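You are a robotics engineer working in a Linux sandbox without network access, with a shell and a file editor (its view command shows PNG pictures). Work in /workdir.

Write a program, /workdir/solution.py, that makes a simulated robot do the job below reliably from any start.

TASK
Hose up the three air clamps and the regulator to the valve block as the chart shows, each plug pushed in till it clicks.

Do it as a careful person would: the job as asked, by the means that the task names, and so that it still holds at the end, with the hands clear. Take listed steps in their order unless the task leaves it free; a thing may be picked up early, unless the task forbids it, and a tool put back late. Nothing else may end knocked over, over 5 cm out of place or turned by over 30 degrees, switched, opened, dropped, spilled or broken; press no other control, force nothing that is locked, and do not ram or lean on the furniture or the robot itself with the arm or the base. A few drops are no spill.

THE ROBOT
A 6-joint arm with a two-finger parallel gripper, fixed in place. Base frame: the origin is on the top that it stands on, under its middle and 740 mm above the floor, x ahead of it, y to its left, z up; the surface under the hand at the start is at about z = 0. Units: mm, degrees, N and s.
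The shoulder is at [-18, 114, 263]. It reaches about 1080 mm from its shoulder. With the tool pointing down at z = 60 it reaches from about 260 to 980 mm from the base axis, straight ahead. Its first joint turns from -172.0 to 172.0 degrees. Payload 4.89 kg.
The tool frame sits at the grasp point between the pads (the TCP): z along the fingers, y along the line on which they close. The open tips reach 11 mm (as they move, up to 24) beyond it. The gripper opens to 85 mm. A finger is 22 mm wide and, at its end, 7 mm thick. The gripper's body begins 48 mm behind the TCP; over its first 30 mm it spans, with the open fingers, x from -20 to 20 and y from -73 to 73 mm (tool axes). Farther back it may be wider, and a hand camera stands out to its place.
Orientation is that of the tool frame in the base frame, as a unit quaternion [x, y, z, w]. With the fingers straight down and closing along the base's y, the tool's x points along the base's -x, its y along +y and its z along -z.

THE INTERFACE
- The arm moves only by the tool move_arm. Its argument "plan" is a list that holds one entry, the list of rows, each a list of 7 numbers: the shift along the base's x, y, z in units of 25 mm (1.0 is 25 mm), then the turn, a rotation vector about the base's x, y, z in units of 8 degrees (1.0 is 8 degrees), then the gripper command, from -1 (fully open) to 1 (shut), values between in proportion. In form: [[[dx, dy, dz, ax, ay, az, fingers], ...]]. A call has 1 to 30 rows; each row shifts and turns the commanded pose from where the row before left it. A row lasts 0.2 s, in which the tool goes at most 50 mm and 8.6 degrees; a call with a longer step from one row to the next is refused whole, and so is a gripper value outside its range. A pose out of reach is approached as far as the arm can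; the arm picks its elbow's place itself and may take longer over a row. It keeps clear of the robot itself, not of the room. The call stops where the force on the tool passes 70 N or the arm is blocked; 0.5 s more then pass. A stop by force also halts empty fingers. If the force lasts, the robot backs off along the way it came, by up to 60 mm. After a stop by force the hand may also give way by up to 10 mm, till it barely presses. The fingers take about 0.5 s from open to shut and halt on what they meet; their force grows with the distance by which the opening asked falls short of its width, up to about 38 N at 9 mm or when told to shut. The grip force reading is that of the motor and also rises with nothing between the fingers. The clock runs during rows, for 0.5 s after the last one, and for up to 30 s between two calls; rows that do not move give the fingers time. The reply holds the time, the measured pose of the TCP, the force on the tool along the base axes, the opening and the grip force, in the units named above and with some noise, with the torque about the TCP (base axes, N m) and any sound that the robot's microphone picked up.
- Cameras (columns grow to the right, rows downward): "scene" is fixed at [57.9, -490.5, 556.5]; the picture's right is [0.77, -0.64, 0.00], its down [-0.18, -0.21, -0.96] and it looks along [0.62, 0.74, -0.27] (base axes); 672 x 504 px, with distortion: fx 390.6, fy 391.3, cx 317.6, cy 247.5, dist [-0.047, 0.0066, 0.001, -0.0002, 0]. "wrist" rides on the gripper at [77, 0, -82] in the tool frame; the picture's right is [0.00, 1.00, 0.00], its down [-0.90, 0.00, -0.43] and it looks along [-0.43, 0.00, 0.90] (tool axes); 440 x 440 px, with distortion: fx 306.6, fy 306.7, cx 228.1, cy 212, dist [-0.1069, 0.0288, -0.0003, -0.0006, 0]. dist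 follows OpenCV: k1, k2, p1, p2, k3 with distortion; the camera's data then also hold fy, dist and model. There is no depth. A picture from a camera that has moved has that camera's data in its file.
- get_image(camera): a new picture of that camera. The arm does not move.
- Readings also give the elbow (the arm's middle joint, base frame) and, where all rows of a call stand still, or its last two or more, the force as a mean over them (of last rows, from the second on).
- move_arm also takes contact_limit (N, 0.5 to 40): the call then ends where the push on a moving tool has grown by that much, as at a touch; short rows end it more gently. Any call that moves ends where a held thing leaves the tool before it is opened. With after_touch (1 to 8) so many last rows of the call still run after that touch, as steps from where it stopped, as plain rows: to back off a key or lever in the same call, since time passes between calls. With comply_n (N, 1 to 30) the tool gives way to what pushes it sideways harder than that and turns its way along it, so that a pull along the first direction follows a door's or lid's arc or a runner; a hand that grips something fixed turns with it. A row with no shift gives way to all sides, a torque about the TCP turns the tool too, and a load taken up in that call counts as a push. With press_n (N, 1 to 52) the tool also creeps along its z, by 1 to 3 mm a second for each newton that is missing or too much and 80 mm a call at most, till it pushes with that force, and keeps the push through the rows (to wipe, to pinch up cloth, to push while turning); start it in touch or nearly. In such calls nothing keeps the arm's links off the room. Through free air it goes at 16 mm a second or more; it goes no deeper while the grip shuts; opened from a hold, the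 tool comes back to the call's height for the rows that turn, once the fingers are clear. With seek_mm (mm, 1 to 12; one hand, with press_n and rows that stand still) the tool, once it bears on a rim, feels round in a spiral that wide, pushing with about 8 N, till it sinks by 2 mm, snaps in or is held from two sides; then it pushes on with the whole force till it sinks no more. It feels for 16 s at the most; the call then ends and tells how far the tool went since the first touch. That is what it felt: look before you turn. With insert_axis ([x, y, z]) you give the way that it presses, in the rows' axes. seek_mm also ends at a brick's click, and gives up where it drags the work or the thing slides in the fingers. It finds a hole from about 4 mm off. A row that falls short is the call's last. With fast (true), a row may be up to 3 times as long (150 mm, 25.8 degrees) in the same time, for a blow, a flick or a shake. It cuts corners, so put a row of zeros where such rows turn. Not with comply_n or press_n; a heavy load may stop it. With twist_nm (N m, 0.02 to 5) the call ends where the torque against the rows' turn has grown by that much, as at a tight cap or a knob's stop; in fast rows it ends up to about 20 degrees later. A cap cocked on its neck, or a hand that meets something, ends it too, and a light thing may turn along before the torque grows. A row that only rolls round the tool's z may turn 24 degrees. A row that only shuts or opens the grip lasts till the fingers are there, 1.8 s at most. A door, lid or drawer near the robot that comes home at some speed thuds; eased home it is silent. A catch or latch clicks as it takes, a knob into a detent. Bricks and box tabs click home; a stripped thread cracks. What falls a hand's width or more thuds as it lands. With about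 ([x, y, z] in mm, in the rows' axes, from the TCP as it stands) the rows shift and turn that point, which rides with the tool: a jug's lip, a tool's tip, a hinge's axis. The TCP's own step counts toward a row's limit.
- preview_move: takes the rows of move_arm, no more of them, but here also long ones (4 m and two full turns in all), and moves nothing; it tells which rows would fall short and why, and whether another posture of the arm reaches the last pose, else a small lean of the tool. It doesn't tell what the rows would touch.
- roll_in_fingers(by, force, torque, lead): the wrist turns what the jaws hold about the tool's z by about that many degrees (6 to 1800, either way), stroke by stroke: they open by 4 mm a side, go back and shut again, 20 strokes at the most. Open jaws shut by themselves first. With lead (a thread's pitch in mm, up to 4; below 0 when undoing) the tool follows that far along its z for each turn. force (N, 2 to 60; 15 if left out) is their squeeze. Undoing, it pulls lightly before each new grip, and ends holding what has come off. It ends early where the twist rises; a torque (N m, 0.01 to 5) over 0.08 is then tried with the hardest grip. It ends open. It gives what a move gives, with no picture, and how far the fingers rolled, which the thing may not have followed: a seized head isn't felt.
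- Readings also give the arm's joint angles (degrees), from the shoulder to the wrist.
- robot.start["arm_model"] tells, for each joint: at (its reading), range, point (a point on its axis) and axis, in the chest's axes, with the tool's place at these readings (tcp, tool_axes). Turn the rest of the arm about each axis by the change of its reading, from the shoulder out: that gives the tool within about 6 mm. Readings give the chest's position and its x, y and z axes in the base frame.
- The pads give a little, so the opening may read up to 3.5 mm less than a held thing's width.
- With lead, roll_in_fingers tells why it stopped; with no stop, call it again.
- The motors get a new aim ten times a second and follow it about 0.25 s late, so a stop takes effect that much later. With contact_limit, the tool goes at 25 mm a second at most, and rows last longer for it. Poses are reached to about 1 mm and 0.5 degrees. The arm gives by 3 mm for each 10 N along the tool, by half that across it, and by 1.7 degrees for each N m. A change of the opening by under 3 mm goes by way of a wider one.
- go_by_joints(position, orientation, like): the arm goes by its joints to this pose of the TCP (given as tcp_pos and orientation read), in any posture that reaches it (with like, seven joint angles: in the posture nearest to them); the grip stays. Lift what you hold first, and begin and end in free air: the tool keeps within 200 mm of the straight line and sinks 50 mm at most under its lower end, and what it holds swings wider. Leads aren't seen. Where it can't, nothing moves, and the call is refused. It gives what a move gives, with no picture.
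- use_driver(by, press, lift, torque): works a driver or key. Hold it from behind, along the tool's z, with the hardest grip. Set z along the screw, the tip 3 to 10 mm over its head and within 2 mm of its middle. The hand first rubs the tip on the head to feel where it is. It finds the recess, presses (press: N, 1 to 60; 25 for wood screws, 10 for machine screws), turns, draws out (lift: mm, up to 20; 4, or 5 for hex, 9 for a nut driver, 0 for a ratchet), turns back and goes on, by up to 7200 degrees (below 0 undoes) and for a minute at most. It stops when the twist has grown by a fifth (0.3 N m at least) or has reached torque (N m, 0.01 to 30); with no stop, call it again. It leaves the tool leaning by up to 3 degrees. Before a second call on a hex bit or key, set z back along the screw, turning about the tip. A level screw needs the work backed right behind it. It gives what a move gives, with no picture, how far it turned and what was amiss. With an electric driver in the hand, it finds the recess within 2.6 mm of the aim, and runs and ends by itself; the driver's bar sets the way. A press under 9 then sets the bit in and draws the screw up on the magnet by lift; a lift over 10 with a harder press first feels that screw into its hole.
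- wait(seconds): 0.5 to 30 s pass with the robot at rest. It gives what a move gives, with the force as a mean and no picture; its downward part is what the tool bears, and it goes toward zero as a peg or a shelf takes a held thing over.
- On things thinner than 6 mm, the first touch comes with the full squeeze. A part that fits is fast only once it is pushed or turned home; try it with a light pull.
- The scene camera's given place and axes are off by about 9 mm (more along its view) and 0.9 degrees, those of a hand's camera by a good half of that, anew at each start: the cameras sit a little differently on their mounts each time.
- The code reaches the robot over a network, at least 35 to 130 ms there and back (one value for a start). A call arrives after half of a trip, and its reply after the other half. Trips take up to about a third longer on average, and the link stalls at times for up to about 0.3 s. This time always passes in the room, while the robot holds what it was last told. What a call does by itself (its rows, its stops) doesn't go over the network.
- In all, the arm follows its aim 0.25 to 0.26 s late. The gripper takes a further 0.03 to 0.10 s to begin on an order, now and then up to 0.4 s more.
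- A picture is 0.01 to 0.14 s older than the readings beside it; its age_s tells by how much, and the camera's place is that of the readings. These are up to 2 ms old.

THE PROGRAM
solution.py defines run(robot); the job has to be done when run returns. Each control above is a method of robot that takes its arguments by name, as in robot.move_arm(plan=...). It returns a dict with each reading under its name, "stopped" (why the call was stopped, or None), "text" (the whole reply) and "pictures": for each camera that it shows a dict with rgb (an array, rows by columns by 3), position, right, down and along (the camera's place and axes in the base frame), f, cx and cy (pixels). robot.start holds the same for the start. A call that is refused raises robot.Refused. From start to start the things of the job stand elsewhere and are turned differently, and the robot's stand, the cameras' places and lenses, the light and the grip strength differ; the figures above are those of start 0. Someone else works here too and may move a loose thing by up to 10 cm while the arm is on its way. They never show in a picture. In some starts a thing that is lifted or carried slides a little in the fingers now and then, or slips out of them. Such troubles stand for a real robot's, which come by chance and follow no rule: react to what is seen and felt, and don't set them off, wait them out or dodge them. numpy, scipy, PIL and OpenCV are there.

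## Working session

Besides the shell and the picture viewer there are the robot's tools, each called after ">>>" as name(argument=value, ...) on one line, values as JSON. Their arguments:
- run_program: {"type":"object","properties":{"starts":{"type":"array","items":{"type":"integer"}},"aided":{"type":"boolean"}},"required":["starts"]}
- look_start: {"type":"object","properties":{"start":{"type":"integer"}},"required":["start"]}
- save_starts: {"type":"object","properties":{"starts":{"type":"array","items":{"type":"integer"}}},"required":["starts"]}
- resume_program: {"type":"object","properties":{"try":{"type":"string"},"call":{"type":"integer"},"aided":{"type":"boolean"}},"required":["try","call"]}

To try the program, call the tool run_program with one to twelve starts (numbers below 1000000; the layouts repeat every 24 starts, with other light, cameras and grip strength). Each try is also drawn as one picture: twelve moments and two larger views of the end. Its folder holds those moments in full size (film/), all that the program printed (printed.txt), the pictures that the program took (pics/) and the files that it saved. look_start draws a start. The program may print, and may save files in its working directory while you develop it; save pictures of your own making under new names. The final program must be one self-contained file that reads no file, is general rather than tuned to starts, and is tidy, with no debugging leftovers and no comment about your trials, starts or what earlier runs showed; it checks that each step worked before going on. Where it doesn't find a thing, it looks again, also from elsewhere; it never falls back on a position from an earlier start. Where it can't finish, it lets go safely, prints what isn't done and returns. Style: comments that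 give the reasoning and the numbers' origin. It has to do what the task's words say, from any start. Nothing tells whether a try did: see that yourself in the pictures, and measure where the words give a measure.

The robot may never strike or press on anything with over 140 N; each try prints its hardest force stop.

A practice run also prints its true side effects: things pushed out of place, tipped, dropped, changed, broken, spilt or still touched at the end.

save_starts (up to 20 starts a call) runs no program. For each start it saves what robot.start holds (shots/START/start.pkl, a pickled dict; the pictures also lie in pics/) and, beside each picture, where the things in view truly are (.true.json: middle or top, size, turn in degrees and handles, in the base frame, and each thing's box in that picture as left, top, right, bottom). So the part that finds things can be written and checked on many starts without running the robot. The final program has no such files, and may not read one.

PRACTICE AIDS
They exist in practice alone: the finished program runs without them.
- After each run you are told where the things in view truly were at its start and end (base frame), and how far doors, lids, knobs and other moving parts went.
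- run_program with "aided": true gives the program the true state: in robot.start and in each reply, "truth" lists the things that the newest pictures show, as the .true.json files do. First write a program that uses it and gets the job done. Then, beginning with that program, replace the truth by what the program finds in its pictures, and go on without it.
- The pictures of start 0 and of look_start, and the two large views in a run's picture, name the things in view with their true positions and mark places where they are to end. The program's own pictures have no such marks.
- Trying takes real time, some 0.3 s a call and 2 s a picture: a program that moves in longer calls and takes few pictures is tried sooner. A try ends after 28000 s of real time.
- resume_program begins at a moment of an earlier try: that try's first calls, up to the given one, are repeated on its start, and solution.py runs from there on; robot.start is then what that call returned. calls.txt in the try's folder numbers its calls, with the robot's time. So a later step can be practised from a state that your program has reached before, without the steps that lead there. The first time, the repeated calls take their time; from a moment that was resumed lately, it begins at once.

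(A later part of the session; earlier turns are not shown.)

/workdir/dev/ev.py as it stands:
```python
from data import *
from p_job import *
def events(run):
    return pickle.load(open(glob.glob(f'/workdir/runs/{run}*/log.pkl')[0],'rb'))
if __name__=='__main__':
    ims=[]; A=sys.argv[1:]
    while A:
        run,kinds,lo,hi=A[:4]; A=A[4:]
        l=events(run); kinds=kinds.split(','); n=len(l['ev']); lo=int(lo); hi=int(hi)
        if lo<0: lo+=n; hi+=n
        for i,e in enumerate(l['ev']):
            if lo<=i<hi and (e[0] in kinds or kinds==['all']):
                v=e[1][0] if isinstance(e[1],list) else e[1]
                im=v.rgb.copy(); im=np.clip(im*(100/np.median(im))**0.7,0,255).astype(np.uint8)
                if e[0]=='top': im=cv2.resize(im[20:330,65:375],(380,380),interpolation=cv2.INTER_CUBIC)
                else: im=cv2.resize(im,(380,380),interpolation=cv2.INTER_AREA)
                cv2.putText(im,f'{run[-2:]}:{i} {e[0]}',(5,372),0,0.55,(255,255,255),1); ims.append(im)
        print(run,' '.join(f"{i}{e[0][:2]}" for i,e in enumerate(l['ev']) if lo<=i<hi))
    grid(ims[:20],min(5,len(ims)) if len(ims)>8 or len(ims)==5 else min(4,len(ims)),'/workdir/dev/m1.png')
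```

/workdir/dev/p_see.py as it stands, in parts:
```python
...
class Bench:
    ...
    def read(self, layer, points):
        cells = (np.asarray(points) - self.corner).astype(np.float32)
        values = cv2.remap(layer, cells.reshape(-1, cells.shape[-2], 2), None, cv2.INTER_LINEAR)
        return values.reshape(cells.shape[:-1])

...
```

>>> run_program(starts=[48,50,51,53,54,57,59,63,64,65,66,71])

```text
start 48: the program ran to its end; ended at 859 s after 571 calls; force stops 0; side effects: none; picture: runs/019_start48/film.png
truly, at the start (base frame, mm): red air hose middle [437.0, 128.0, 4.0]; red hose plug middle [318.0, 179.0, 8.0], turned 56.0 degrees; red hose plug middle [344.0, 218.0, 8.0], turned 56.0 degrees; blue air hose middle [408.0, 267.0, 4.0]; blue hose plug middle [279.0, 277.0, 8.0], turned 75.0 degrees; blue hose plug middle [292.0, 323.0, 8.0], turned 75.0 degrees; yellow air hose middle [425.0, 596.0, 17.0]; yellow hose plug middle [382.0, 477.0, 10.0], turned -16.0 degrees; yellow hose plug middle [357.0, 493.0, 10.0], turned -39.0 degrees; blue air hose middle [402.0, 470.0, 4.0]; blue hose plug middle [286.0, 528.0, 8.0], turned 54.0 degrees; blue hose plug middle [314.0, 563.0, 8.0], turned 54.0 degrees; yellow air hose middle [404.0, 667.0, 4.0]; yellow hose plug middle [286.0, 619.0, 8.0], turned 101.0 degrees; yellow hose plug middle [274.0, 664.0, 8.0], turned 101.0 degrees; blue air hose middle [468.0, 678.0, 10.0]
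truly, at the end (base frame, mm): red air hose middle [437.0, 128.0, 4.0]; red hose plug middle [318.0, 179.0, 8.0], turned 56.0 degrees; red hose plug middle [344.0, 218.0, 8.0], turned 56.0 degrees; blue air hose middle [408.0, 267.0, 4.0]; blue hose plug middle [279.0, 277.0, 8.0], turned 75.0 degrees; blue hose plug middle [292.0, 323.0, 8.0], turned 75.0 degrees; yellow air hose middle [351.0, 579.0, 21.0]; yellow hose plug middle [238.0, 623.0, 8.0], turned -99.0 degrees; yellow hose plug middle [219.0, 586.0, 50.0], turned -90.0 degrees; blue air hose middle [328.0, 602.0, 30.0]; blue hose plug middle [219.0, 478.0, 50.0], turned 91.0 degrees; blue hose plug middle [219.0, 726.0, 50.0], turned 88.0 degrees; yellow air hose middle [322.0, 632.0, 36.0]; yellow hose plug middle [219.0, 514.0, 50.0], turned 91.0 degrees; yellow hose plug middle [220.0, 763.0, 50.0], turned 90.0 degrees; blue air hose middle [337.0, 725.0, 43.0]
RESULT 9 858.7 []

start 50: the program ran to its end; ended at 950 s after 590 calls; force stops 0; side effects: none; picture: runs/019_start50/film.png
truly, at the start (base frame, mm): red air hose middle [234.0, -376.0, 10.0]; red hose plug middle [266.0, -254.0, 8.0], turned 168.0 degrees; red hose plug middle [316.0, -282.0, 8.0], turned 136.0 degrees; blue air hose middle [306.0, -338.0, 4.0]; blue hose plug middle [324.0, -210.0, 8.0], turned -20.0 degrees; blue hose plug middle [370.0, -225.0, 8.0], turned -18.0 degrees; yellow air hose middle [492.0, -368.0, 4.0]; yellow hose plug middle [446.0, -247.0, 8.0], turned 10.0 degrees; yellow hose plug middle [493.0, -239.0, 8.0], turned 10.0 degrees; blue air hose middle [579.0, -324.0, 4.0]; blue hose plug middle [548.0, -200.0, 8.0], turned 4.0 degrees; blue hose plug middle [595.0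, -196.0, 8.0], turned 3.0 degrees; yellow air hose middle [654.0, -357.0, 4.0]; yellow hose plug middle [636.0, -228.0, 8.0], turned -3.0 degrees; yellow hose plug middle [684.0, -233.0, 8.0], turned -2.0 degrees; blue air hose middle [838.0, -344.0, 4.0]
truly, at the end (base frame, mm): red air hose middle [349.0, -228.0, 44.0]; red hose plug middle [255.0, -119.0, 50.0], turned -179.0 degrees; red hose plug middle [442.0, -119.0, 50.0], turned 180.0 degrees; blue air hose middle [444.0, -235.0, 37.0]; blue hose plug middle [337.0, -119.0, 50.0], turned 1.0 degrees; blue hose plug middle [550.0, -119.0, 50.0], turned -1.0 degrees; yellow air hose middle [478.0, -235.0, 39.0]; yellow hose plug middle [373.0, -119.0, 50.0], turned 1.0 degrees; yellow hose plug middle [586.0, -119.0, 50.0], turned -1.0 degrees; blue air hose middle [602.0, -228.0, 32.0]; blue hose plug middle [478.0, -119.0, 50.0], turned 1.0 degrees; blue hose plug middle [727.0, -119.0, 50.0], turned -1.0 degrees; yellow air hose middle [636.0, -228.0, 34.0]; yellow hose plug middle [514.0, -119.0, 50.0], turned 1.0 degrees; yellow hose plug middle [762.0, -119.0, 50.0], turned -2.0 degrees; blue air hose middle [724.0, -236.0, 35.0]
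RESULT 14 949.6 []

start 51: the program ran to its end; ended at 931 s after 568 calls; force stops 0; side effects: none; picture: runs/019_start51/film.png
truly, at the start (base frame, mm): red air hose middle [385.0, 217.0, 4.0]; red hose plug middle [258.0, 191.0, 8.0], turned 91.0 degrees; red hose plug middle [258.0, 238.0, 8.0], turned 91.0 degrees; blue air hose middle [393.0, 390.0, 20.0]; blue hose plug middle [289.0, 316.0, 9.0], turned 107.0 degrees; blue hose plug middle [275.0, 344.0, 8.0], turned 116.0 degrees; yellow air hose middle [400.0, 426.0, 12.0]; yellow hose plug middle [275.0, 434.0, 9.0], turned -87.0 degrees; yellow hose plug middle [279.0, 457.0, 10.0], turned -111.0 degrees; blue air hose middle [388.0, 542.0, 4.0]; blue hose plug middle [267.0, 499.0, 8.0], turned 99.0 degrees; blue hose plug middle [259.0, 545.0, 8.0], turned 99.0 degrees; yellow air hose middle [453.0, 672.0, 8.0]; yellow hose plug middle [333.0, 623.0, 8.0], turned 103.0 degrees; yellow hose plug middle [328.0, 656.0, 8.0], turned 108.0 degrees; blue air hose middle [436.0, 683.0, 7.0]
truly, at the end (base frame, mm): red air hose middle [385.0, 217.0, 4.0]; red hose plug middle [258.0, 191.0, 8.0], turned 91.0 degrees; red hose plug middle [258.0, 238.0, 8.0], turned 91.0 degrees; blue air hose middle [345.0, 485.0, 28.0]; blue hose plug middle [244.0, 377.0, 8.0], turned 128.0 degrees; blue hose plug middle [219.0, 550.0, 50.0], turned 90.0 degrees; yellow air hose middle [313.0, 491.0, 47.0]; yellow hose plug middle [220.0, 374.0, 50.0], turned -88.0 degrees; yellow hose plug middle [219.0, 586.0, 50.0], turned -91.0 degrees; blue air hose middle [329.0, 603.0, 33.0]; blue hose plug middle [219.0, 478.0, 50.0], turned 91.0 degrees; yellow air hose middle [328.0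, 640.0, 32.0]; yellow hose plug middle [219.0, 514.0, 50.0], turned 91.0 degrees; blue air hose middle [321.0, 723.0, 42.0]; blue hose plug middle [219.0, 622.0, 50.0], turned -89.0 degrees; yellow air hose middle [337.0, 760.0, 47.0]
RESULT 11 930.9 []

start 53: the program ran to its end; ended at 821 s after 514 calls; force stops 0; side effects: none; picture: runs/019_start53/film.png
truly, at the start (base frame, mm): red air hose middle [372.0, 136.0, 4.0]; red hose plug middle [248.0, 172.0, 8.0], turned 64.0 degrees; red hose plug middle [269.0, 214.0, 8.0], turned 64.0 degrees; blue air hose middle [423.0, 345.0, 4.0]; blue hose plug middle [300.0, 303.0, 8.0], turned 98.0 degrees; blue hose plug middle [294.0, 350.0, 8.0], turned 98.0 degrees; yellow air hose middle [458.0, 439.0, 4.0]; yellow hose plug middle [329.0, 448.0, 8.0], turned 75.0 degrees; yellow hose plug middle [341.0, 494.0, 8.0], turned 75.0 degrees; blue air hose middle [387.0, 543.0, 4.0]; blue hose plug middle [262.0, 512.0, 8.0], turned 93.0 degrees; blue hose plug middle [259.0, 559.0, 8.0], turned 93.0 degrees; yellow air hose middle [417.0, 632.0, 4.0]; yellow hose plug middle [289.0, 645.0, 8.0], turned 74.0 degrees; yellow hose plug middle [302.0, 690.0, 8.0], turned 74.0 degrees; blue air hose middle [401.0, 749.0, 4.0]
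truly, at the end (base frame, mm): red air hose middle [338.0, 350.0, 38.0]; red hose plug middle [219.0, 256.0, 50.0], turned 90.0 degrees; red hose plug middle [219.0, 443.0, 50.0], turned 90.0 degrees; blue air hose middle [334.0, 446.0, 35.0]; blue hose plug middle [219.0, 338.0, 50.0], turned 91.0 degrees; blue hose plug middle [219.0, 551.0, 50.0], turned 90.0 degrees; yellow air hose middle [334.0, 481.0, 33.0]; yellow hose plug middle [219.0, 374.0, 50.0], turned 91.0 degrees; yellow hose plug middle [219.0, 587.0, 50.0], turned 89.0 degrees; blue air hose middle [328.0, 603.0, 31.0]; blue hose plug middle [219.0, 479.0, 50.0], turned 91.0 degrees; blue hose plug middle [219.0, 727.0, 50.0], turned 89.0 degrees; yellow air hose middle [327.0, 637.0, 29.0]; yellow hose plug middle [219.0, 515.0, 50.0], turned 91.0 degrees; yellow hose plug middle [220.0, 763.0, 50.0], turned 89.0 degrees; blue air hose middle [336.0, 725.0, 35.0]
RESULT 14 820.7 []

start 54: the program ran to its end; ended at 1018 s after 608 calls; force stops 0; side effects: none; picture: runs/019_start54/film.png
truly, at the start (base frame, mm): red air hose middle [195.0, -299.0, 4.0]; red hose plug middle [158.0, -176.0, 8.0], turned 6.0 degrees; red hose plug middle [204.0, -171.0, 8.0], turned 6.0 degrees; blue air hose middle [334.0, -353.0, 4.0]; blue hose plug middle [334.0, -224.0, 8.0], turned -10.0 degrees; blue hose plug middle [380.0, -232.0, 8.0], turned -10.0 degrees; yellow air hose middle [471.0, -336.0, 4.0]; yellow hose plug middle [430.0, -214.0, 8.0], turned 8.0 degrees; yellow hose plug middle [476.0, -207.0, 8.0], turned 8.0 degrees; blue air hose middle [591.0, -310.0, 7.0]; blue hose plug middle [540.0, -190.0, 8.0], turned 14.0 degrees; blue hose plug middle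 [584.0, -183.0, 8.0], turned 14.0 degrees; yellow air hose middle [654.0, -344.0, 6.0]; yellow hose plug middle [654.0, -217.0, 8.0], turned -12.0 degrees; yellow hose plug middle [703.0, -223.0, 8.0], turned -12.0 degrees; blue air hose middle [796.0, -364.0, 4.0]
truly, at the end (base frame, mm): red air hose middle [349.0, -238.0, 38.0]; red hose plug middle [255.0, -119.0, 50.0], turned 0.0 degrees; red hose plug middle [442.0, -120.0, 50.0], turned 0.0 degrees; blue air hose middle [444.0, -235.0, 35.0]; blue hose plug middle [337.0, -119.0, 50.0], turned 0.0 degrees; blue hose plug middle [550.0, -120.0, 50.0], turned -1.0 degrees; yellow air hose middle [480.0, -234.0, 34.0]; yellow hose plug middle [373.0, -119.0, 50.0], turned 1.0 degrees; yellow hose plug middle [586.0, -119.0, 50.0], turned -1.0 degrees; blue air hose middle [602.0, -228.0, 33.0]; blue hose plug middle [478.0, -119.0, 50.0], turned 1.0 degrees; blue hose plug middle [727.0, -119.0, 50.0], turned -1.0 degrees; yellow air hose middle [639.0, -228.0, 32.0]; yellow hose plug middle [514.0, -119.0, 50.0], turned 1.0 degrees; yellow hose plug middle [763.0, -119.0, 50.0], turned -1.0 degrees; blue air hose middle [724.0, -236.0, 36.0]
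RESULT 14 1018.3 []

start 57: the program ran to its end; ended at 836 s after 534 calls; force stops 0; side effects: none; picture: runs/019_start57/film.png
truly, at the start (base frame, mm): red air hose middle [326.0, 105.0, 4.0]; red hose plug middle [197.0, 116.0, 8.0], turned 75.0 degrees; red hose plug middle [209.0, 161.0, 8.0], turned 75.0 degrees; blue air hose middle [366.0, 202.0, 4.0]; blue hose plug middle [243.0, 242.0, 8.0], turned 61.0 degrees; blue hose plug middle [266.0, 283.0, 8.0], turned 61.0 degrees; yellow air hose middle [351.0, 388.0, 4.0]; yellow hose plug middle [233.0, 336.0, 8.0], turned 103.0 degrees; yellow hose plug middle [222.0, 382.0, 8.0], turned 103.0 degrees; blue air hose middle [388.0, 491.0, 4.0]; blue hose plug middle [259.0, 483.0, 8.0], turned 83.0 degrees; blue hose plug middle [264.0, 530.0, 8.0], turned 83.0 degrees; yellow air hose middle [366.0, 598.0, 4.0]; yellow hose plug middle [240.0, 572.0, 8.0], turned 91.0 degrees; yellow hose plug middle [239.0, 619.0, 8.0], turned 91.0 degrees; blue air hose middle [412.0, 687.0, 4.0]
truly, at the end (base frame, mm): red air hose middle [288.0, 299.0, 37.0]; red hose plug middle [169.0, 205.0, 50.0], turned 91.0 degrees; red hose plug middle [169.0, 392.0, 50.0], turned 90.0 degrees; blue air hose middle [284.0, 394.0, 36.0]; blue hose plug middle [169.0, 287.0, 50.0], turned 91.0 degrees; blue hose plug middle [169.0, 500.0, 50.0], turned 90.0 degrees; yellow air hose middle [281.0, 435.0, 31.0]; yellow hose plug middle [169.0, 323.0, 50.0], turned 91.0 degrees; yellow hose plug middle [169.0, 536.0, 50.0], turned 90.0 degrees; blue air hose middle [277.0, 553.0, 31.0]; blue hose plug middle [169.0, 428.0, 50.0], turned 91.0 degrees; blue hose plug middle [169.0, 677.0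, 50.0], turned 90.0 degrees; yellow air hose middle [278.0, 588.0, 32.0]; yellow hose plug middle [169.0, 464.0, 50.0], turned 91.0 degrees; yellow hose plug middle [169.0, 713.0, 50.0], turned 89.0 degrees; blue air hose middle [283.0, 667.0, 33.0]
RESULT 14 835.7 []

start 59: the program ran to its end; ended at 854 s after 544 calls; force stops 0; side effects: none; picture: runs/019_start59/film.png
truly, at the start (base frame, mm): red air hose middle [281.0, -301.0, 9.0]; red hose plug middle [169.0, -236.0, 8.0], turned 50.0 degrees; red hose plug middle [192.0, -211.0, 8.0], turned 54.0 degrees; blue air hose middle [307.0, -291.0, 6.0]; blue hose plug middle [264.0, -175.0, 9.0], turned -153.0 degrees; blue hose plug middle [292.0, -165.0, 8.0], turned -178.0 degrees; yellow air hose middle [442.0, -293.0, 4.0]; yellow hose plug middle [411.0, -167.0, 8.0], turned 4.0 degrees; yellow hose plug middle [458.0, -164.0, 8.0], turned 3.0 degrees; blue air hose middle [529.0, -277.0, 4.0]; blue hose plug middle [546.0, -148.0, 8.0], turned -18.0 degrees; blue hose plug middle [590.0, -164.0, 8.0], turned -18.0 degrees; yellow air hose middle [646.0, -268.0, 4.0]; yellow hose plug middle [645.0, -139.0, 8.0], turned -10.0 degrees; yellow hose plug middle [692.0, -148.0, 8.0], turned -10.0 degrees; blue air hose middle [826.0, -269.0, 14.0]
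truly, at the end (base frame, mm): red air hose middle [404.0, -277.0, 9.0]; red hose plug middle [276.0, -277.0, 8.0], turned 79.0 degrees; red hose plug middle [283.0, -230.0, 8.0], turned 77.0 degrees; blue air hose middle [530.0, -200.0, 22.0]; blue hose plug middle [532.0, -87.0, 9.0], turned -165.0 degrees; blue hose plug middle [550.0, -70.0, 50.0], turned 179.0 degrees; yellow air hose middle [481.0, -184.0, 34.0]; yellow hose plug middle [373.0, -69.0, 50.0], turned 1.0 degrees; yellow hose plug middle [586.0, -69.0, 50.0], turned 0.0 degrees; blue air hose middle [603.0, -178.0, 32.0]; blue hose plug middle [478.0, -69.0, 50.0], turned 1.0 degrees; blue hose plug middle [727.0, -69.0, 50.0], turned -1.0 degrees; yellow air hose middle [638.0, -179.0, 34.0]; yellow hose plug middle [514.0, -69.0, 50.0], turned 1.0 degrees; yellow hose plug middle [762.0, -70.0, 50.0], turned -2.0 degrees; blue air hose middle [731.0, -175.0, 52.0]
RESULT 11 854.2 []

start 63: the program ran to its end; ended at 1111 s after 598 calls; force stops 0; side effects: none; picture: runs/019_start63/film.png
truly, at the start (base frame, mm): red air hose middle [470.0, 341.0, 9.0]; red hose plug middle [353.0, 283.0, 8.0], turned 105.0 degrees; red hose plug middle [341.0, 338.0, 9.0], turned 103.0 degrees; blue air hose middle [396.0, 338.0, 10.0]; blue hose plug middle [271.0, 333.0, 8.0], turned 81.0 degrees; blue hose plug middle [276.0, 380.0, 8.0], turned 82.0 degrees; yellow air hose middle [436.0, 434.0, 4.0]; yellow hose plug middle [307.0, 428.0, 8.0], turned 82.0 degrees; yellow hose plug middle [313.0, 474.0, 8.0], turned 82.0 degrees; blue air hose middle [430.0, 582.0, 4.0]; blue hose plug middle [308.0, 540.0, 8.0], turned 99.0 degrees; blue hose plug middle [301.0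, 587.0, 8.0], turned 99.0 degrees; yellow air hose middle [410.0, 703.0, 16.0]; yellow hose plug middle [300.0, 641.0, 8.0], turned 109.0 degrees; yellow hose plug middle [284.0, 685.0, 8.0], turned 109.0 degrees; blue air hose middle [474.0, 679.0, 4.0]
truly, at the end (base frame, mm): red air hose middle [433.0, 459.0, 10.0]; red hose plug middle [388.0, 332.0, 8.0], turned 149.0 degrees; red hose plug middle [316.0, 394.0, 9.0], turned 129.0 degrees; blue air hose middle [346.0, 472.0, 21.0]; blue hose plug middle [247.0, 344.0, 8.0], turned 132.0 degrees; blue hose plug middle [219.0, 550.0, 50.0], turned 89.0 degrees; yellow air hose middle [332.0, 482.0, 28.0]; yellow hose plug middle [219.0, 374.0, 50.0], turned 92.0 degrees; yellow hose plug middle [219.0, 586.0, 50.0], turned 89.0 degrees; blue air hose middle [328.0, 602.0, 32.0]; blue hose plug middle [219.0, 478.0, 50.0], turned 91.0 degrees; blue hose plug middle [219.0, 727.0, 50.0], turned 89.0 degrees; yellow air hose middle [330.0, 632.0, 47.0]; yellow hose plug middle [220.0, 514.0, 50.0], turned 91.0 degrees; blue air hose middle [336.0, 723.0, 38.0]; blue hose plug middle [219.0, 622.0, 50.0], turned 90.0 degrees
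RESULT 11 1110.5 []

start 64: the program ran to its end; ended at 845 s after 530 calls; force stops 0; side effects: none; picture: runs/019_start64/film.png
truly, at the start (base frame, mm): red air hose middle [383.0, 216.0, 4.0]; red hose plug middle [268.0, 156.0, 8.0], turned 107.0 degrees; red hose plug middle [254.0, 201.0, 8.0], turned 107.0 degrees; blue air hose middle [445.0, 374.0, 4.0]; blue hose plug middle [320.0, 341.0, 8.0], turned 94.0 degrees; blue hose plug middle [317.0, 384.0, 8.0], turned 97.0 degrees; yellow air hose middle [378.0, 404.0, 7.0]; yellow hose plug middle [257.0, 374.0, 10.0], turned -68.0 degrees; yellow hose plug middle [254.0, 406.0, 8.0], turned -96.0 degrees; blue air hose middle [360.0, 466.0, 6.0]; blue hose plug middle [237.0, 495.0, 8.0], turned 66.0 degrees; blue hose plug middle [245.0, 524.0, 8.0], turned 72.0 degrees; yellow air hose middle [383.0, 666.0, 8.0]; yellow hose plug middle [317.0, 561.0, 9.0], turned -27.0 degrees; yellow hose plug middle [280.0, 592.0, 8.0], turned -56.0 degrees; blue air hose middle [350.0, 682.0, 12.0]
truly, at the end (base frame, mm): red air hose middle [289.0, 301.0, 44.0]; red hose plug middle [169.0, 205.0, 50.0], turned 91.0 degrees; red hose plug middle [169.0, 392.0, 50.0], turned 90.0 degrees; blue air hose middle [285.0, 395.0, 44.0]; blue hose plug middle [169.0, 287.0, 50.0], turned 91.0 degrees; blue hose plug middle [169.0, 500.0, 50.0], turned 90.0 degrees; yellow air hose middle [268.0, 430.0, 40.0]; yellow hose plug middle [169.0, 324.0, 50.0], turned -88.0 degrees; yellow hose plug middle [169.0, 536.0, 50.0], turned -91.0 degrees; blue air hose middle [274.0, 550.0, 26.0]; blue hose plug middle [169.0, 428.0, 50.0], turned 91.0 degrees; blue hose plug middle [170.0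, 677.0, 50.0], turned 89.0 degrees; yellow air hose middle [263.0, 599.0, 45.0]; yellow hose plug middle [169.0, 465.0, 50.0], turned -87.0 degrees; blue air hose middle [284.0, 670.0, 31.0]; blue hose plug middle [169.0, 572.0, 50.0], turned 90.0 degrees
RESULT 14 845.1 []

start 65: the program ran to its end; ended at 544 s after 339 calls; force stops 1, the hardest at 96 N; side effects: none; picture: runs/019_start65/film.png
truly, at the start (base frame, mm): red air hose middle [215.0, -255.0, 4.0]; red hose plug middle [186.0, -129.0, 8.0], turned 2.0 degrees; red hose plug middle [233.0, -128.0, 8.0], turned 2.0 degrees; blue air hose middle [366.0, -330.0, 4.0]; blue hose plug middle [325.0, -208.0, 8.0], turned 8.0 degrees; blue hose plug middle [372.0, -202.0, 8.0], turned 8.0 degrees; yellow air hose middle [449.0, -282.0, 4.0]; yellow hose plug middle [441.0, -153.0, 8.0], turned -7.0 degrees; yellow hose plug middle [487.0, -158.0, 8.0], turned -7.0 degrees; blue air hose middle [576.0, -244.0, 4.0]; blue hose plug middle [554.0, -117.0, 8.0], turned 0.0 degrees; blue hose plug middle [601.0, -117.0, 8.0], turned 0.0 degrees; yellow air hose middle [752.0, -259.0, 19.0]; yellow hose plug middle [667.0, -166.0, 9.0], turned -122.0 degrees; yellow hose plug middle [690.0, -151.0, 8.0], turned -150.0 degrees; blue air hose middle [814.0, -297.0, 19.0]
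truly, at the end (base frame, mm): red air hose middle [215.0, -255.0, 4.0]; red hose plug middle [186.0, -129.0, 8.0], turned 2.0 degrees; red hose plug middle [233.0, -128.0, 8.0], turned 2.0 degrees; blue air hose middle [366.0, -330.0, 4.0]; blue hose plug middle [325.0, -208.0, 8.0], turned 8.0 degrees; blue hose plug middle [372.0, -202.0, 8.0], turned 8.0 degrees; yellow air hose middle [449.0, -282.0, 4.0]; yellow hose plug middle [441.0, -153.0, 8.0], turned -7.0 degrees; yellow hose plug middle [487.0, -158.0, 8.0], turned -7.0 degrees; blue air hose middle [617.0, -170.0, 33.0]; blue hose plug middle [478.0, -69.0, 50.0], turned 2.0 degrees; blue hose plug middle [727.0, -71.0, 50.0], turned 1.0 degrees; yellow air hose middle [638.0, -173.0, 31.0]; yellow hose plug middle [515.0, -69.0, 50.0], turned -179.0 degrees; yellow hose plug middle [763.0, -69.0, 49.0], turned 2.0 degrees; blue air hose middle [764.0, -238.0, 18.0]
RESULT 4 543.6 []

start 66: the program ran to its end; ended at 988 s after 592 calls; force stops 0; side effects: none; picture: runs/019_start66/film.png
truly, at the start (base frame, mm): red air hose middle [179.0, -304.0, 4.0]; red hose plug middle [192.0, -176.0, 8.0], turned -16.0 degrees; red hose plug middle [237.0, -189.0, 8.0], turned -16.0 degrees; blue air hose middle [320.0, -332.0, 4.0]; blue hose plug middle [328.0, -203.0, 8.0], turned -14.0 degrees; blue hose plug middle [374.0, -215.0, 8.0], turned -14.0 degrees; yellow air hose middle [441.0, -312.0, 6.0]; yellow hose plug middle [461.0, -188.0, 9.0], turned 175.0 degrees; yellow hose plug middle [497.0, -200.0, 8.0], turned 150.0 degrees; blue air hose middle [588.0, -246.0, 4.0]; blue hose plug middle [576.0, -120.0, 8.0], turned -3.0 degrees; blue hose plug middle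 [595.0, -119.0, 8.0], turned 6.0 degrees; yellow air hose middle [656.0, -262.0, 4.0]; yellow hose plug middle [654.0, -133.0, 8.0], turned -10.0 degrees; yellow hose plug middle [700.0, -141.0, 8.0], turned -10.0 degrees; blue air hose middle [817.0, -268.0, 4.0]
truly, at the end (base frame, mm): red air hose middle [350.0, -189.0, 42.0]; red hose plug middle [255.0, -69.0, 50.0], turned 0.0 degrees; red hose plug middle [442.0, -69.0, 50.0], turned 0.0 degrees; blue air hose middle [443.0, -185.0, 41.0]; blue hose plug middle [337.0, -69.0, 50.0], turned 0.0 degrees; blue hose plug middle [550.0, -69.0, 50.0], turned -1.0 degrees; yellow air hose middle [480.0, -167.0, 37.0]; yellow hose plug middle [373.0, -69.0, 50.0], turned -178.0 degrees; yellow hose plug middle [586.0, -69.0, 50.0], turned 179.0 degrees; blue air hose middle [601.0, -177.0, 28.0]; blue hose plug middle [478.0, -69.0, 50.0], turned 1.0 degrees; blue hose plug middle [727.0, -69.0, 50.0], turned 0.0 degrees; yellow air hose middle [637.0, -178.0, 29.0]; yellow hose plug middle [514.0, -70.0, 50.0], turned 0.0 degrees; yellow hose plug middle [762.0, -70.0, 50.0], turned -2.0 degrees; blue air hose middle [724.0, -186.0, 35.0]
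RESULT 14 988.0 []

start 71: the program ran to its end; ended at 982 s after 642 calls; force stops 0; side effects: none; picture: runs/019_start71/film.png
truly, at the start (base frame, mm): red air hose middle [391.0, 253.0, 6.0]; red hose plug middle [294.0, 170.0, 8.0], turned 123.0 degrees; red hose plug middle [282.0, 188.0, 8.0], turned 128.0 degrees; blue air hose middle [339.0, 240.0, 10.0]; blue hose plug middle [219.0, 272.0, 9.0], turned -98.0 degrees; blue hose plug middle [226.0, 297.0, 8.0], turned -122.0 degrees; yellow air hose middle [304.0, 391.0, 4.0]; yellow hose plug middle [176.0, 374.0, 8.0], turned 87.0 degrees; yellow hose plug middle [178.0, 421.0, 8.0], turned 87.0 degrees; blue air hose middle [304.0, 525.0, 17.0]; blue hose plug middle [190.0, 467.0, 9.0], turned 98.0 degrees; blue hose plug middle [175.0, 521.0, 8.0], turned 100.0 degrees; yellow air hose middle [298.0, 631.0, 7.0]; yellow hose plug middle [187.0, 570.0, 8.0], turned 112.0 degrees; yellow hose plug middle [171.0, 614.0, 8.0], turned 112.0 degrees; blue air hose middle [383.0, 587.0, 6.0]
truly, at the end (base frame, mm): red air hose middle [325.0, 356.0, 14.0]; red hose plug middle [318.0, 228.0, 8.0], turned 167.0 degrees; red hose plug middle [280.0, 236.0, 8.0], turned 169.0 degrees; blue air hose middle [246.0, 468.0, 27.0]; blue hose plug middle [135.0, 432.0, 9.0], turned -63.0 degrees; blue hose plug middle [119.0, 500.0, 50.0], turned -91.0 degrees; yellow air hose middle [235.0, 430.0, 41.0]; yellow hose plug middle [119.0, 323.0, 50.0], turned 91.0 degrees; yellow hose plug middle [119.0, 536.0, 50.0], turned 90.0 degrees; blue air hose middle [221.0, 538.0, 41.0]; blue hose plug middle [119.0, 428.0, 50.0], turned 93.0 degrees; blue hose plug middle [119.0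, 677.0, 50.0], turned 90.0 degrees; yellow air hose middle [223.0, 566.0, 41.0]; yellow hose plug middle [120.0, 464.0, 49.0], turned 90.0 degrees; yellow hose plug middle [120.0, 713.0, 50.0], turned 89.0 degrees; blue air hose middle [236.0, 674.0, 41.0]
RESULT 11 981.5 []
```

```bash
cd /workdir/runs; cat > /workdir/dev/brief.py <<'EOF'
import sys,re,glob
# compact view: drop the steps that went through at the first go
for run in sys.argv[1:]:
    run,_,rng=run.partition(':'); lo,hi=(map(int,rng.split('-')) if rng else (0,999))
    t=open(glob.glob(f'/workdir/runs/{run}*/out.txt')[0]).read()
    t=re.sub(r'STOP None True.*\n','',t)
    blocks=re.split(r'\n(?=#)',t); print('==',run); 
    for b in blocks[1:]:
        k=int(re.match(r'#(\d+)',b).group(1))
        if not lo<=k<=hi: continue
        ok=re.search(r'  ([A-Z0-9 ]+) r-?\d+ seen.*?\| \[[^\]]*\] True$',b) and b.count('|  ')+b.count('| [')==1 and '!' not in b and 'LOST' not in b and 'STOP' not in b
        if ok and not rng: print(b.split()[0],re.search(r'  ([A-Z0-9 ]+) r-?\d+ seen',b).group(1),re.search(r'pick (\S+)',b).group(1).split('|')[0]+')',end='; '); continue
        b=re.sub(r'\|[01]\.\d\d\)',lambda m:')' if float(m.group(0)[1:5])>0.85 else m.group(0),b); b=b.replace(' e[0. 0.]','').replace(' y0 r0','').replace(' y0 r0.0','').replace('survey ','s')
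        b=re.sub(r'STOP (.{0,70}).*',r'STOP \1',b)
        print('\n'+re.sub(r'\s+',' ',b)[:420],end='; ')
    print()
EOF
python3 /workdir/dev/brief.py 019_start65 019_start48 019_start51
```

```text
== 019_start65
#0 1A b(112,-60,0); 
#3 c54 t81 s146 mate (b(154,-52,-32), 50, 6) 124; 
#4 c60 t90 s218 hoses [[y(439,-82,-37), y(462,-108,-64)], [y(227,-108,47), y(249,-94,28)], [y(-2,-96,-5), y(45,-102,-7)]] wedge 2.8 f1 wedge 0.2 f3 pick y(226,-109,46) [body! a-6 l45 o23 c5.6] h1.3 f1 w17.0 1B r0 seen [-0.5 2. ] 0 s0.98 f0.7 | [ 0.6 12.4 1.9] False home True; 
#7 c97 t158 s182 mate (y(164,-30,0), 19, 6) 93 wedge 7.5 f6 wedge 7.3 f4 pick y(164,-31,0) [body! a-6 l45 o23 c8.9] h7.5 f1 w11.6 MISS move; 
#10 c121 t199 s122 mate (y(159,-30,-2), 19, 7) (y(342,-139,-65), 52, 19) (y(352,-162,-84), 51, 20) 92 wedge 8.0 f7 wedge 0.3 f5 pick y(159,-31,-2) [body! a-6 l45 o23 c11.4] h1.4 f1 w17.2 ORANGE OPEN r0 seen [-1.5 -1.5] -4 s0.99 f0.8 | [ 0.1 16.2 0.4] True; #13 ORANGE CLOSE b(127,-31,-20); 
#16 c189 t316 s320 hoses [[b(264,-112,-4|0.83), b(288,-113,-20)]] wedge 4.5 f3 wedge 0.4 f3 pick b(286,-114,-22) [body! a8 l45 o23 e[10. -8.] c12.6] h1.4 f1 w17.2 move lay [358. -98.] -7 0.8 ; 
#18 c218 t364 s250 hoses [[b(253,-108,26), b(354,-96,-18)]] pick b(252,-109,27) [body a8 l45 o28 e[-4. -2.] c7.3] h1.2 f7 w17.4 move lay [300. -61.] 9 4.6 stopped [292. -60. 20.] STOP stopped in row 3: the force on the tool passed its limit at 96 N (the ; 
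#20 c244 t404 s390 hoses [[b(297,-68,12), b(350,-65,-12)]] pick b(297,-68,14) [body a-5 l45 y-10 r0 o35 e[-12. -5.] c2.3] h2.1 f6 w27.3 MISS move; 
#23 c268 t440 s320 hoses [[b(306,-56,5), b(351,-57,-14)]] pick b(305,-57,5) [body a-5 l45 y10 r0 o35 e[-20. -18.] c5.0] h18.3 f4 w0.1 MISS move; 
#26 c287 t467 s250 hoses [[b(306,-56,8), b(351,-57,-16)]] wedge 15.5 f7 wedge 14.3 f7 pick b(305,-58,12) [body! a-6 l45 o23 e[-21. -17.] c6.6] h16.8 f6 w23.4 MISS move; 
#29 c314 t508 s390 hoses [[b(306,-56,9), b(351,-57,-15)]] pick b(307,-57,8) [body a-5 l45 y10 r0 o35 e[-27. -8.] c9.1] h19.1 f5 w0.0 MISS move GAVE UP stuck at (8, 12); 
#32 c333 t535 s300; 
#33 c339 t544 s-20 RESULT 4 543.6 [] ; 
== 019_start48
#0 1A b(84,-79,-37); 
#3 c54 t80 s146 mate (b(137,-108,-46), 37, 10) 107; #4 ORANGE OPEN y(222,-67,13); #7 ORANGE CLOSE b(138,-107,-46); #10 1B y(178,-58,38); 
#13 c156 t245 s320 hoses [[b(280,-131,6), b(309,-126,11)]] pick b(310,-125,13) [body a-8 l35 o28 c5.7] h0.2 f1 w16.9 move lay [ 358. -101.] 4 0.7 ; 
#15 c180 t282 s250 hoses [[b(276,-120,16), b(361,-105,2)]] wedge 6.6 f4 wedge 0.1 f2 pick b(275,-120,17) [body! a-6 l45 o23 e[-6. -6.] c7.1] h1.5 f1 w17.3 carry stopped stopped in row 22: the force on the tool changed by as much as was asked; the commanded pose now lies on the row's line, as far along as the tool got [202. -67. 68.] lay [ 315. -104.] 6 1.1 ; #18 3A b(316,-105,0); #21 WHITE CLOSE b(340,-87,-50); 
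#24 c281 t449 s421 hoses [[y(121,-152,49), y(135,-138,29|0.80)], [y(412,-144,-18), y(458,-160,-18)]] pick y(412,-146,-17) [body a-5 l45 y-10 r0 o35 e[-2. -4.] c1.9] h1.1 f1 w17.5 3B r0 seen [-3. -1.] 2 s1.00 f0.2 | [-1.9 1.7 0.8] False | [ 0.1 17.8 2. ] True; #28 WHITE OPEN y(398,-141,-70); 
#31 c357 t578 s16 hoses [[y(126,-148,35|0.82)]]; 
#32 c363 t586 s-54 hoses [[y(135,-140,34|0.82)]]; 
#33 c369 t593 s86 hoses [[y(121,-152,50|0.84), y(135,-139,32|0.83)]] pick y(120,-152,50) [body a4 l0 y30 r0 o42 e[-1. -8.] c16.8] h8.7 f3 w0.0 MISS move; 
#36 c393 t629 s16 hoses [[y(132,-143,32), y(148,-132,16|0.79)]] pick y(148,-131,9) [body a4 l0 y-10 r0 o35 e[-0. -4.] c11.0] h0.8 f0 w17.6 move lay [ 188. -115.] 3 0.6 ; #38 2B y(180,-122,-14); 
#41 c451 t719 s34 mate (y(180,-30,-7), 5, 5) 80 no grasp y(180,-30,-7) y(180,-31,-7) no grasp y(180,-30,-7) y(181,-30,-9); 
#44 c470 t741 s94 mate (y(181,-31,-8), 5, 5) 80 no grasp y(181,-31,-8) y(181,-31,-8) no grasp y(181,-31,-8) y(181,-30,-8); 
#47 c489 t762 s-26 mate (y(181,-31,-9), 7, 7) 80 no grasp y(181,-31,-9) y(180,-31,-10) no grasp y(181,-31,-9) y(181,-30,-8); 
#50 c508 t784 s34 mate (y(181,-31,-8), 6, 6) 80 no grasp y(181,-31,-8) y(181,-30,-8) no grasp y(181,-31,-8) y(181,-30,-8); 
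#53 c527 t806 s94 mate (y(181,-31,-9), 5, 5) 80 no grasp y(181,-31,-9) y(181,-30,-10) no grasp y(181,-31,-9) y(181,-30,-8); 
#56 c546 t828 s-26 mate (y(181,-31,-8), 6, 6) 80 no grasp y(181,-31,-8) y(180,-30,-7) no grasp y(181,-31,-8) y(181,-30,-8) GAVE UP stuck at (2, 7); 
#59 c565 t850 s300; 
#60 c571 t859 s-20 RESULT 9 858.7 [] ; 
== 019_start51
#0 1A b(56,-61,9); 
#3 c54 t76 s146 mate (b(105,-29,-12), 19, 5) (b(-126,-79,26), 47, 21) 93; #4 ORANGE OPEN y(214,-122,18); #7 ORANGE CLOSE b(104,-30,-10); 
#10 c125 t193 s211 gap10=-2.5 gap11=-2.5 mate (y(167,-78,47), 38, 8) 110 pick y(166,-78,46) [body a-6 l45 o30 c0.0] h1.1 f1 w17.2 1B r0 seen [ 3.5 -1. ] 0 s0.99 f0.3 | [ 0.7 17.3 0.1] False home True; 
#13 c166 t268 s320 gap10=-2.5 gap11=-2.5 hoses [[b(328,-132,8), b(354,-136,-23)]] wedge 7.6 f3 wedge 7.4 f4 pick b(328,-132,6) [body! a-8 l35 o23 c7.4] h7.5 f1 w16.3 move lay [ 288. -180.] 2 0.8 ; #15 3A b(289,-180,4); 
#18 c227 t364 s290 gap4=-2.5 gap10=-2.5 gap11=-2.5 mate (b(318,-164,-96), 11, 11) 80 pick b(316,-165,-94) [body a-6 l45 o30 c0.0] h-0.1 f1 w17.4 WHITE CLOSE r-10 seen [-0.8 0.5] -4 s0.97 f0.4 | [-1.5 3. 3.5] False | [-0.4 20.1 2.5] True; 
#22 c265 t438 s421 hoses [[y(388,-189,0), y(436,-190,0)]] pick y(390,-188,0) [body a-5 l45 y-30 r0 o42 c6.2] h-0.3 f0 w15.0 3B r0 seen [-0.5 8. ] 0 s0.96 f0.3 | [0.2 1.4 1.1] False | [ 0.3 18.4 2.6] True; #26 WHITE OPEN y(413,-178,-80); 
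#29 c336 t561 s16 hoses [[y(-8,-67,1), y(14,-71,-18)]] wedge 0.9 f3 wedge 0.7 f4 pick y(14,-72,-19) [body! a-6 l45 o23 c8.7] h0.8 f1 w17.2 2B r0 seen [ 0.2 -2. ] -2 s0.95 f0.3 | [-0.3 16.1 -1.1] False home True; 
#32 c379 t641 s34 gap8=-2.5 mate (y(9,-66,56), 14, 14) 80 pick y(10,-68,56) [body a-5 l45 y-10 r0 o35 c0.7] h0.6 f4 w15.2 GREEN OPEN r0 seen [-0.2 2.2] 2 s0.95 f0.5 | [-0.3 13.3 -0.3] False home True; 
#35 c412 t698 s-86 hoses [[b(-55,-139,68), b(-42,-110,67)]] pick b(-42,-110,67) [body a-6 l45 o30 e[-2. -4.] c1.4] h0.1 f1 w16.9 2A r0 seen [2.2 1.2] -2 s0.83 f0.8 | [ 0.3 17.5 0.1] False home True; 
#38 c448 t762 s-2 gap2=-2.5 mate (b(-64,-40,40), 12, 12) 80 pick b(-63,-40,39) [body a-6 l45 o30 e[-19. -15.] c2.2] h21.1 f7 w0.1 MISS move; 
#41 c467 t788 s58 gap2=-2.5 mate (b(-64,-39,40), 14, 14) 80 pick b(-63,-40,40) [body a-5 l45 y-10 r0 o35 e[-13. -17.] c4.8] h19.3 f6 w0.0 MISS move; 
#44 c486 t813 s-62 gap6=-2.5 mate (b(-64,-40,38), 11, 11) 80 pick b(-62,-40,38) [body! a-6 l45 o23 e[-13. -16.] c6.1] h21.7 f7 w0.0 MISS move; 
#47 c505 t839 s-2 gap7=-2.5 gap9=-2.5 mate (b(-64,-39,42), 12, 12) 80 pick b(-63,-40,40) [body a-8 l35 y10 r0 o35 e[-15. -19.] c7.7] h20.5 f5 w0.0 MISS move; 
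#50 c524 t867 s58 mate (b(-64,-36,39), 14, 14) 80 pick b(-62,-38,38) [body a-6 l45 o30 e[-19. -15.] c10.2] h20.3 f6 w0.1 MISS move; 
#53 c543 t894 s-62 mate (b(-63,-37,39), 12, 12) 80 pick b(-63,-38,39) [body! a-6 l45 o23 e[-19. -15.] c10.3] h20.0 f6 w0.0 MISS move GAVE UP stuck at (1, 6); 
#56 c562 t922 s300 gap6=-2.5 gap10=-2.5 gap11=-2.5 gap13=-2.5; 
#57 c568 t931 s-20 gap6=-2.5 RESULT 11 930.9 [] ; 
```

```bash
cd /workdir/dev && python3 brief.py 019_start59 019_start63 019_start71 | cut -c1-330; python3 ev.py 019_start65 all 16 29 019_start51 all 35 41 >/dev/null
```

```text
== 019_start59
#0 1A b(103,-92,-18); 
#3 c54 t82 s146 mate (b(160,-74,-43), 25, 7) 98; #4 1B y(202,-83,-10); #7 ORANGE OPEN y(236,-85,-50); #10 ORANGE CLOSE b(159,-75,-41); 
#13 c157 t254 s320 hoses [[b(310,-108,28), b(344,-92,29)]] pick b(310,-108,26) [body a-6 l45 o30 e[ 5. -2.] c1.3] h0.8 f1 w17.0 3A r0 seen [ 1.5 -1. ] 0 s0.98 f0.5 | [-0.1 12. 1.5] False home True; #16 WHITE CLOSE b(344,-66,-38); 
#19 c225 t368 s421 hoses [[y(456,-93,-67), y(468,-110,-62)]] wedge 7.6 f5 wedge 7.5 f5 pick y(454,-93,-65) [body! a-6 l45 o23 c9.8] h7.7 f1 w9.0 MISS move; 
#22 c249 t407 s351 hoses [[y(457,-92,-67), y(470,-113,-64)]] wedge 0.5 f3 wedge -0.0 f3 pick y(454,-93,-66) [body! a-6 l45 o23 c10.2] h1.2 f0 w17.4 3B r0 seen [ 1.5 -1. ] 0 s0.96 f0.4 | [-0.2 14. -0.1] True; #25 WHITE OPEN y(406,-68,-52); #28 2B y(18,-108,0); #31 GREEN OPEN y(-20,-98,53); 
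#34 c384 t638 s-86 hoses [[b(-177,-118,28), b(-150,-109,0)]] wedge 0.3 f6 wedge -0.0 f6 pick b(-150,-109,0) [body! a-6 l45 o23 c5.8] h0.1 f0 w17.4 2A r0 seen [3. 1.2] -3 s0.95 f0.5 | [2.2 4.1 1.1] False | [-0.3 20. 1.6] True; 
#38 c424 t710 s-2 mate (b(91,-30,16), 12, 12) 80 no grasp b(91,-30,16) b(91,-28,14) no grasp b(91,-30,16) b(91,-28,13); 
#41 c443 t732 s58 mate (b(91,-29,14), 12, 12) 80 no grasp b(91,-29,14) b(91,-28,14) no grasp b(91,-29,14) b(91,-28,13); 
#44 c462 t755 s-62 mate (b(91,-30,14), 15, 15) 80 no grasp b(91,-30,14) b(91,-28,14) no grasp b(91,-30,14) b(90,-28,14); 
#47 c481 t778 s-2 mate (b(91,-30,16), 12, 12) 80 no grasp b(91,-30,16) b(91,-28,14) no grasp b(91,-30,16) b(90,-28,14); 
#50 c500 t800 s58 mate (b(91,-29,14), 12, 12) 80 no grasp b(91,-29,14) b(91,-28,13) no grasp b(91,-29,14) b(90,-28,14); 
#53 c519 t823 s-62 mate (b(91,-30,14), 15, 15) 80 no grasp b(91,-30,14) b(91,-28,14) no grasp b(91,-30,14) b(90,-28,14) GAVE UP stuck at (1, 6); 
#56 c538 t845 s300; 
#57 c544 t854 s-20 RESULT 11 854.2 [] ; 
== 019_start63
#0 1A b(99,-102,8); 
#3 c54 t82 s146 mate (b(148,-53,-32), 26, 7) 99; #4 1B y(200,-94,19); #7 ORANGE OPEN y(228,-74,-41); #10 ORANGE CLOSE b(148,-54,-33); 
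#13 c155 t250 s320 hoses [[b(279,-145,-32), b(319,-170,-32)]] pick b(319,-170,-31) [body a-6 l45 o30 c4.0] h-0.2 f1 w17.0 move lay [ 359. -130.] -10 0.6 ; #15 3A b(283,-127,0); #18 WHITE CLOSE b(351,-118,-61); #21 3B y(429,-120,-7); 
#24 c281 t462 s326 mate (y(398,-118,-56|0.85), 33, 13) 100 pick y(394,-120,-57) [body a-6 l45 o30 c0.0] h1.0 f1 w16.9 WHITE OPEN r-20 seen [ 2.8 -0.5] -4 s0.97 f0.5 | [-1.2 12.1 3.2] False home True; #27 2B y(32,-107,-8); 
#30 c357 t598 s34 mate (y(-8,-81,46), 13, 13) 80 pick y(-7,-82,44) [body a-6 l45 o30 c0.0] h0.9 f1 w17.2 GREEN OPEN r0 seen [-0.5 0. ] 0 s0.95 f0.7 | [ 0.1 13.3 1.2] False home True; 
#33 c390 t657 s-86 hoses [[b(-109,-63,-11), b(-63,-68,-8)]] pick b(-62,-69,-9) [body a-6 l45 o30 e[ 8. -1.] c1.4] h0.8 f4 w20.5 MISS move; 
#36 c414 t692 s-156 hoses [[b(-110,-63,-11), b(-92,-67,3)]] wedge 7.6 f5 wedge 7.4 f6 pick b(-91,-68,2) [body! a-6 l45 o23 c10.5] h7.5 f1 w11.0 MISS move; #39 2A b(-86,-67,0); 
#42 c473 t789 s-2 mate (b(-104,-40,39), 13, 13) 80 pick b(-103,-42,38) [body a-11 l45 y-10 r-12 o35 e[ 2. -4.] c10.5] h0.9 f2 w11.3 MISS move; 
#45 c497 t833 s58 gap6=-2.5 gap10=-2.5 mate (b(-98,-38,40), 14, 14) 80 no grasp b(-98,-38,40) b(-96,-40,39) no grasp b(-98,-38,40) b(-97,-39,40); 
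#48 c516 t890 s-62 gap6=-2.5 mate (b(-97,-39,40), 13, 13) 80 no grasp b(-97,-39,40) b(-96,-40,39) no grasp b(-97,-39,40) b(-97,-38,38); 
#51 c535 t947 s-2 gap6=-2.5 gap8=-2.5 mate (b(-97,-39,40), 14, 14) 80 no grasp b(-97,-39,40) b(-96,-40,38) no grasp b(-97,-39,40) b(-97,-39,40); 
#54 c554 t1000 s58 mate (b(-97,-39,40), 15, 15) 80 no grasp b(-97,-39,40) b(-96,-40,39) no grasp b(-97,-39,40) b(-97,-39,40); 
#57 c573 t1054 s-62 gap6=-2.5 gap8=-2.5 mate (b(-97,-39,40), 13, 13) 80 no grasp b(-97,-39,40) b(-96,-40,40) no grasp b(-97,-39,40) b(-97,-39,40) GAVE UP stuck at (1, 6); 
#60 c592 t1102 s300; 
#61 c598 t1110 s-20 RESULT 11 1110.5 [] ; 
== 019_start71

#0 c22 t28 s117 hoses [[b(-121,-114,-3), b(-98,-121,-33)], [b(180,-152,12), b(237,-160,-28)], [b(76,-82,22), b(129,-68,10)]] pick b(76,-83,22) [body a-6 l45 o30 c0.0] h1.3 f1 w17.1 1A r0 seen [-1.5 -1. ] 0 s0.98 f0.4 | [ 0.2 10.7 2. ] False home True; 
#3 c54 t80 s146 mate (b(127,-47,-32), 21, 7) 95; #4 ORANGE OPEN y(224,-64,20); #7 ORANGE CLOSE b(126,-47,-31); #10 1B y(178,-78,33); 
#13 c157 t240 s320 hoses [[b(180,-153,10|0.85), b(236,-161,-25|0.82)]] pick b(236,-160,-25) [body a-6 l45 o30 e[ 6. -16.] c5.8] h0.9 f2 w17.3 move lay [ 356. -120.] -8 1.4 ; 
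#15 c183 t280 s250 hoses [[b(277,-142,38), b(356,-120,-10)]] pick b(277,-142,39) [body a-6 l45 o30 e[ 5. -6.] c1.4] h0.1 f1 w17.3 carry stopped stopped in row 22: the force on the tool changed by as much as was asked; the commanded pose now lies on the row's line, as far along as the tool got [218. -82. 68.] lay [ 269. -206.] 13
#18 c213 t329 s390 hoses [[b(256,-204,-1), b(279,-204,6)]] wedge 4.2 f3 wedge 0.0 f5 pick b(279,-203,6) [body! a-12 l45 o23 c11.3] h0.1 f1 w17.3 move lay [ 359. -115.] 2 1.3 ; 
#20 c239 t372 s320 hoses [[b(226,-161,38), b(358,-111,2)]] pick b(226,-161,34) [body a-6 l45 o30 e[ 8. -4.] c1.4] h0.9 f1 w17.5 3A r0 seen [ 3. -2.] -2 s0.87 f4.7 | [ 2.5 -1.9 1. ] False | [ 3.1 10.5 2.3] False home True; 
#24 c291 t469 s290 mate (b(343,-96,-54), 10, 10) 80 pick b(342,-96,-54) [body a-6 l45 o30 c0.0] h0.0 f1 w17.3 WHITE CLOSE r0 seen [0.5 1. ] 0 s0.94 f0.4 | [1.7 1.7 1.4] False | [-0.3 17. 3.8] False home True; #28 3B y(392,-154,0); #31 WHITE OPEN y(395,-128,-64); #34 2B y(29,-72,-2); #37 GREEN OPEN y(8,-68,38); 
#40 c468 t752 s-86 hoses [[b(-120,-114,-7), b(-97,-120,-33)]] wedge 8.0 f2 wedge 7.1 f1 pick b(-97,-120,-32) [body! a-6 l45 o23 c8.2] h7.2 f1 w14.6 move STOP stopped in row 2: the held thing left the tool; the commanded pose is ; #42 2A b(-92,-124,-38); 
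#45 c522 t838 s-2 mate (b(40,-29,30), 16, 16) 80 no grasp b(40,-29,30) b(40,-28,26) no grasp b(40,-29,30) b(38,-26,28); 
#48 c541 t861 s58 mate (b(41,-28,25), 16, 16) 80 no grasp b(41,-28,25) b(41,-28,25) no grasp b(41,-28,25) b(40,-26,28); 
#51 c560 t883 s-62 mate (b(42,-30,28), 18, 18) 80 no grasp b(42,-30,28) b(41,-28,26) no grasp b(42,-30,28) b(39,-26,28); 
#54 c579 t906 s-2 mate (b(40,-29,29), 17, 17) 80 no grasp b(40,-29,29) b(41,-28,26) no grasp b(40,-29,29) b(39,-26,28); 
#57 c598 t928 s58 mate (b(40,-28,27), 18, 18) 80 no grasp b(40,-28,27) b(40,-27,-143) no grasp b(40,-28,27) b(40,-27,26); 
#60 c617 t950 s-62 mate (b(42,-29,26), 19, 19) 80 no grasp b(42,-29,26) b(40,-27,-143) no grasp b(42,-29,26) b(40,-26,26) GAVE UP stuck at (1, 6); 
#63 c636 t973 s300; 
#64 c642 t982 s-20 RESULT 11 981.5 [] ; 
```

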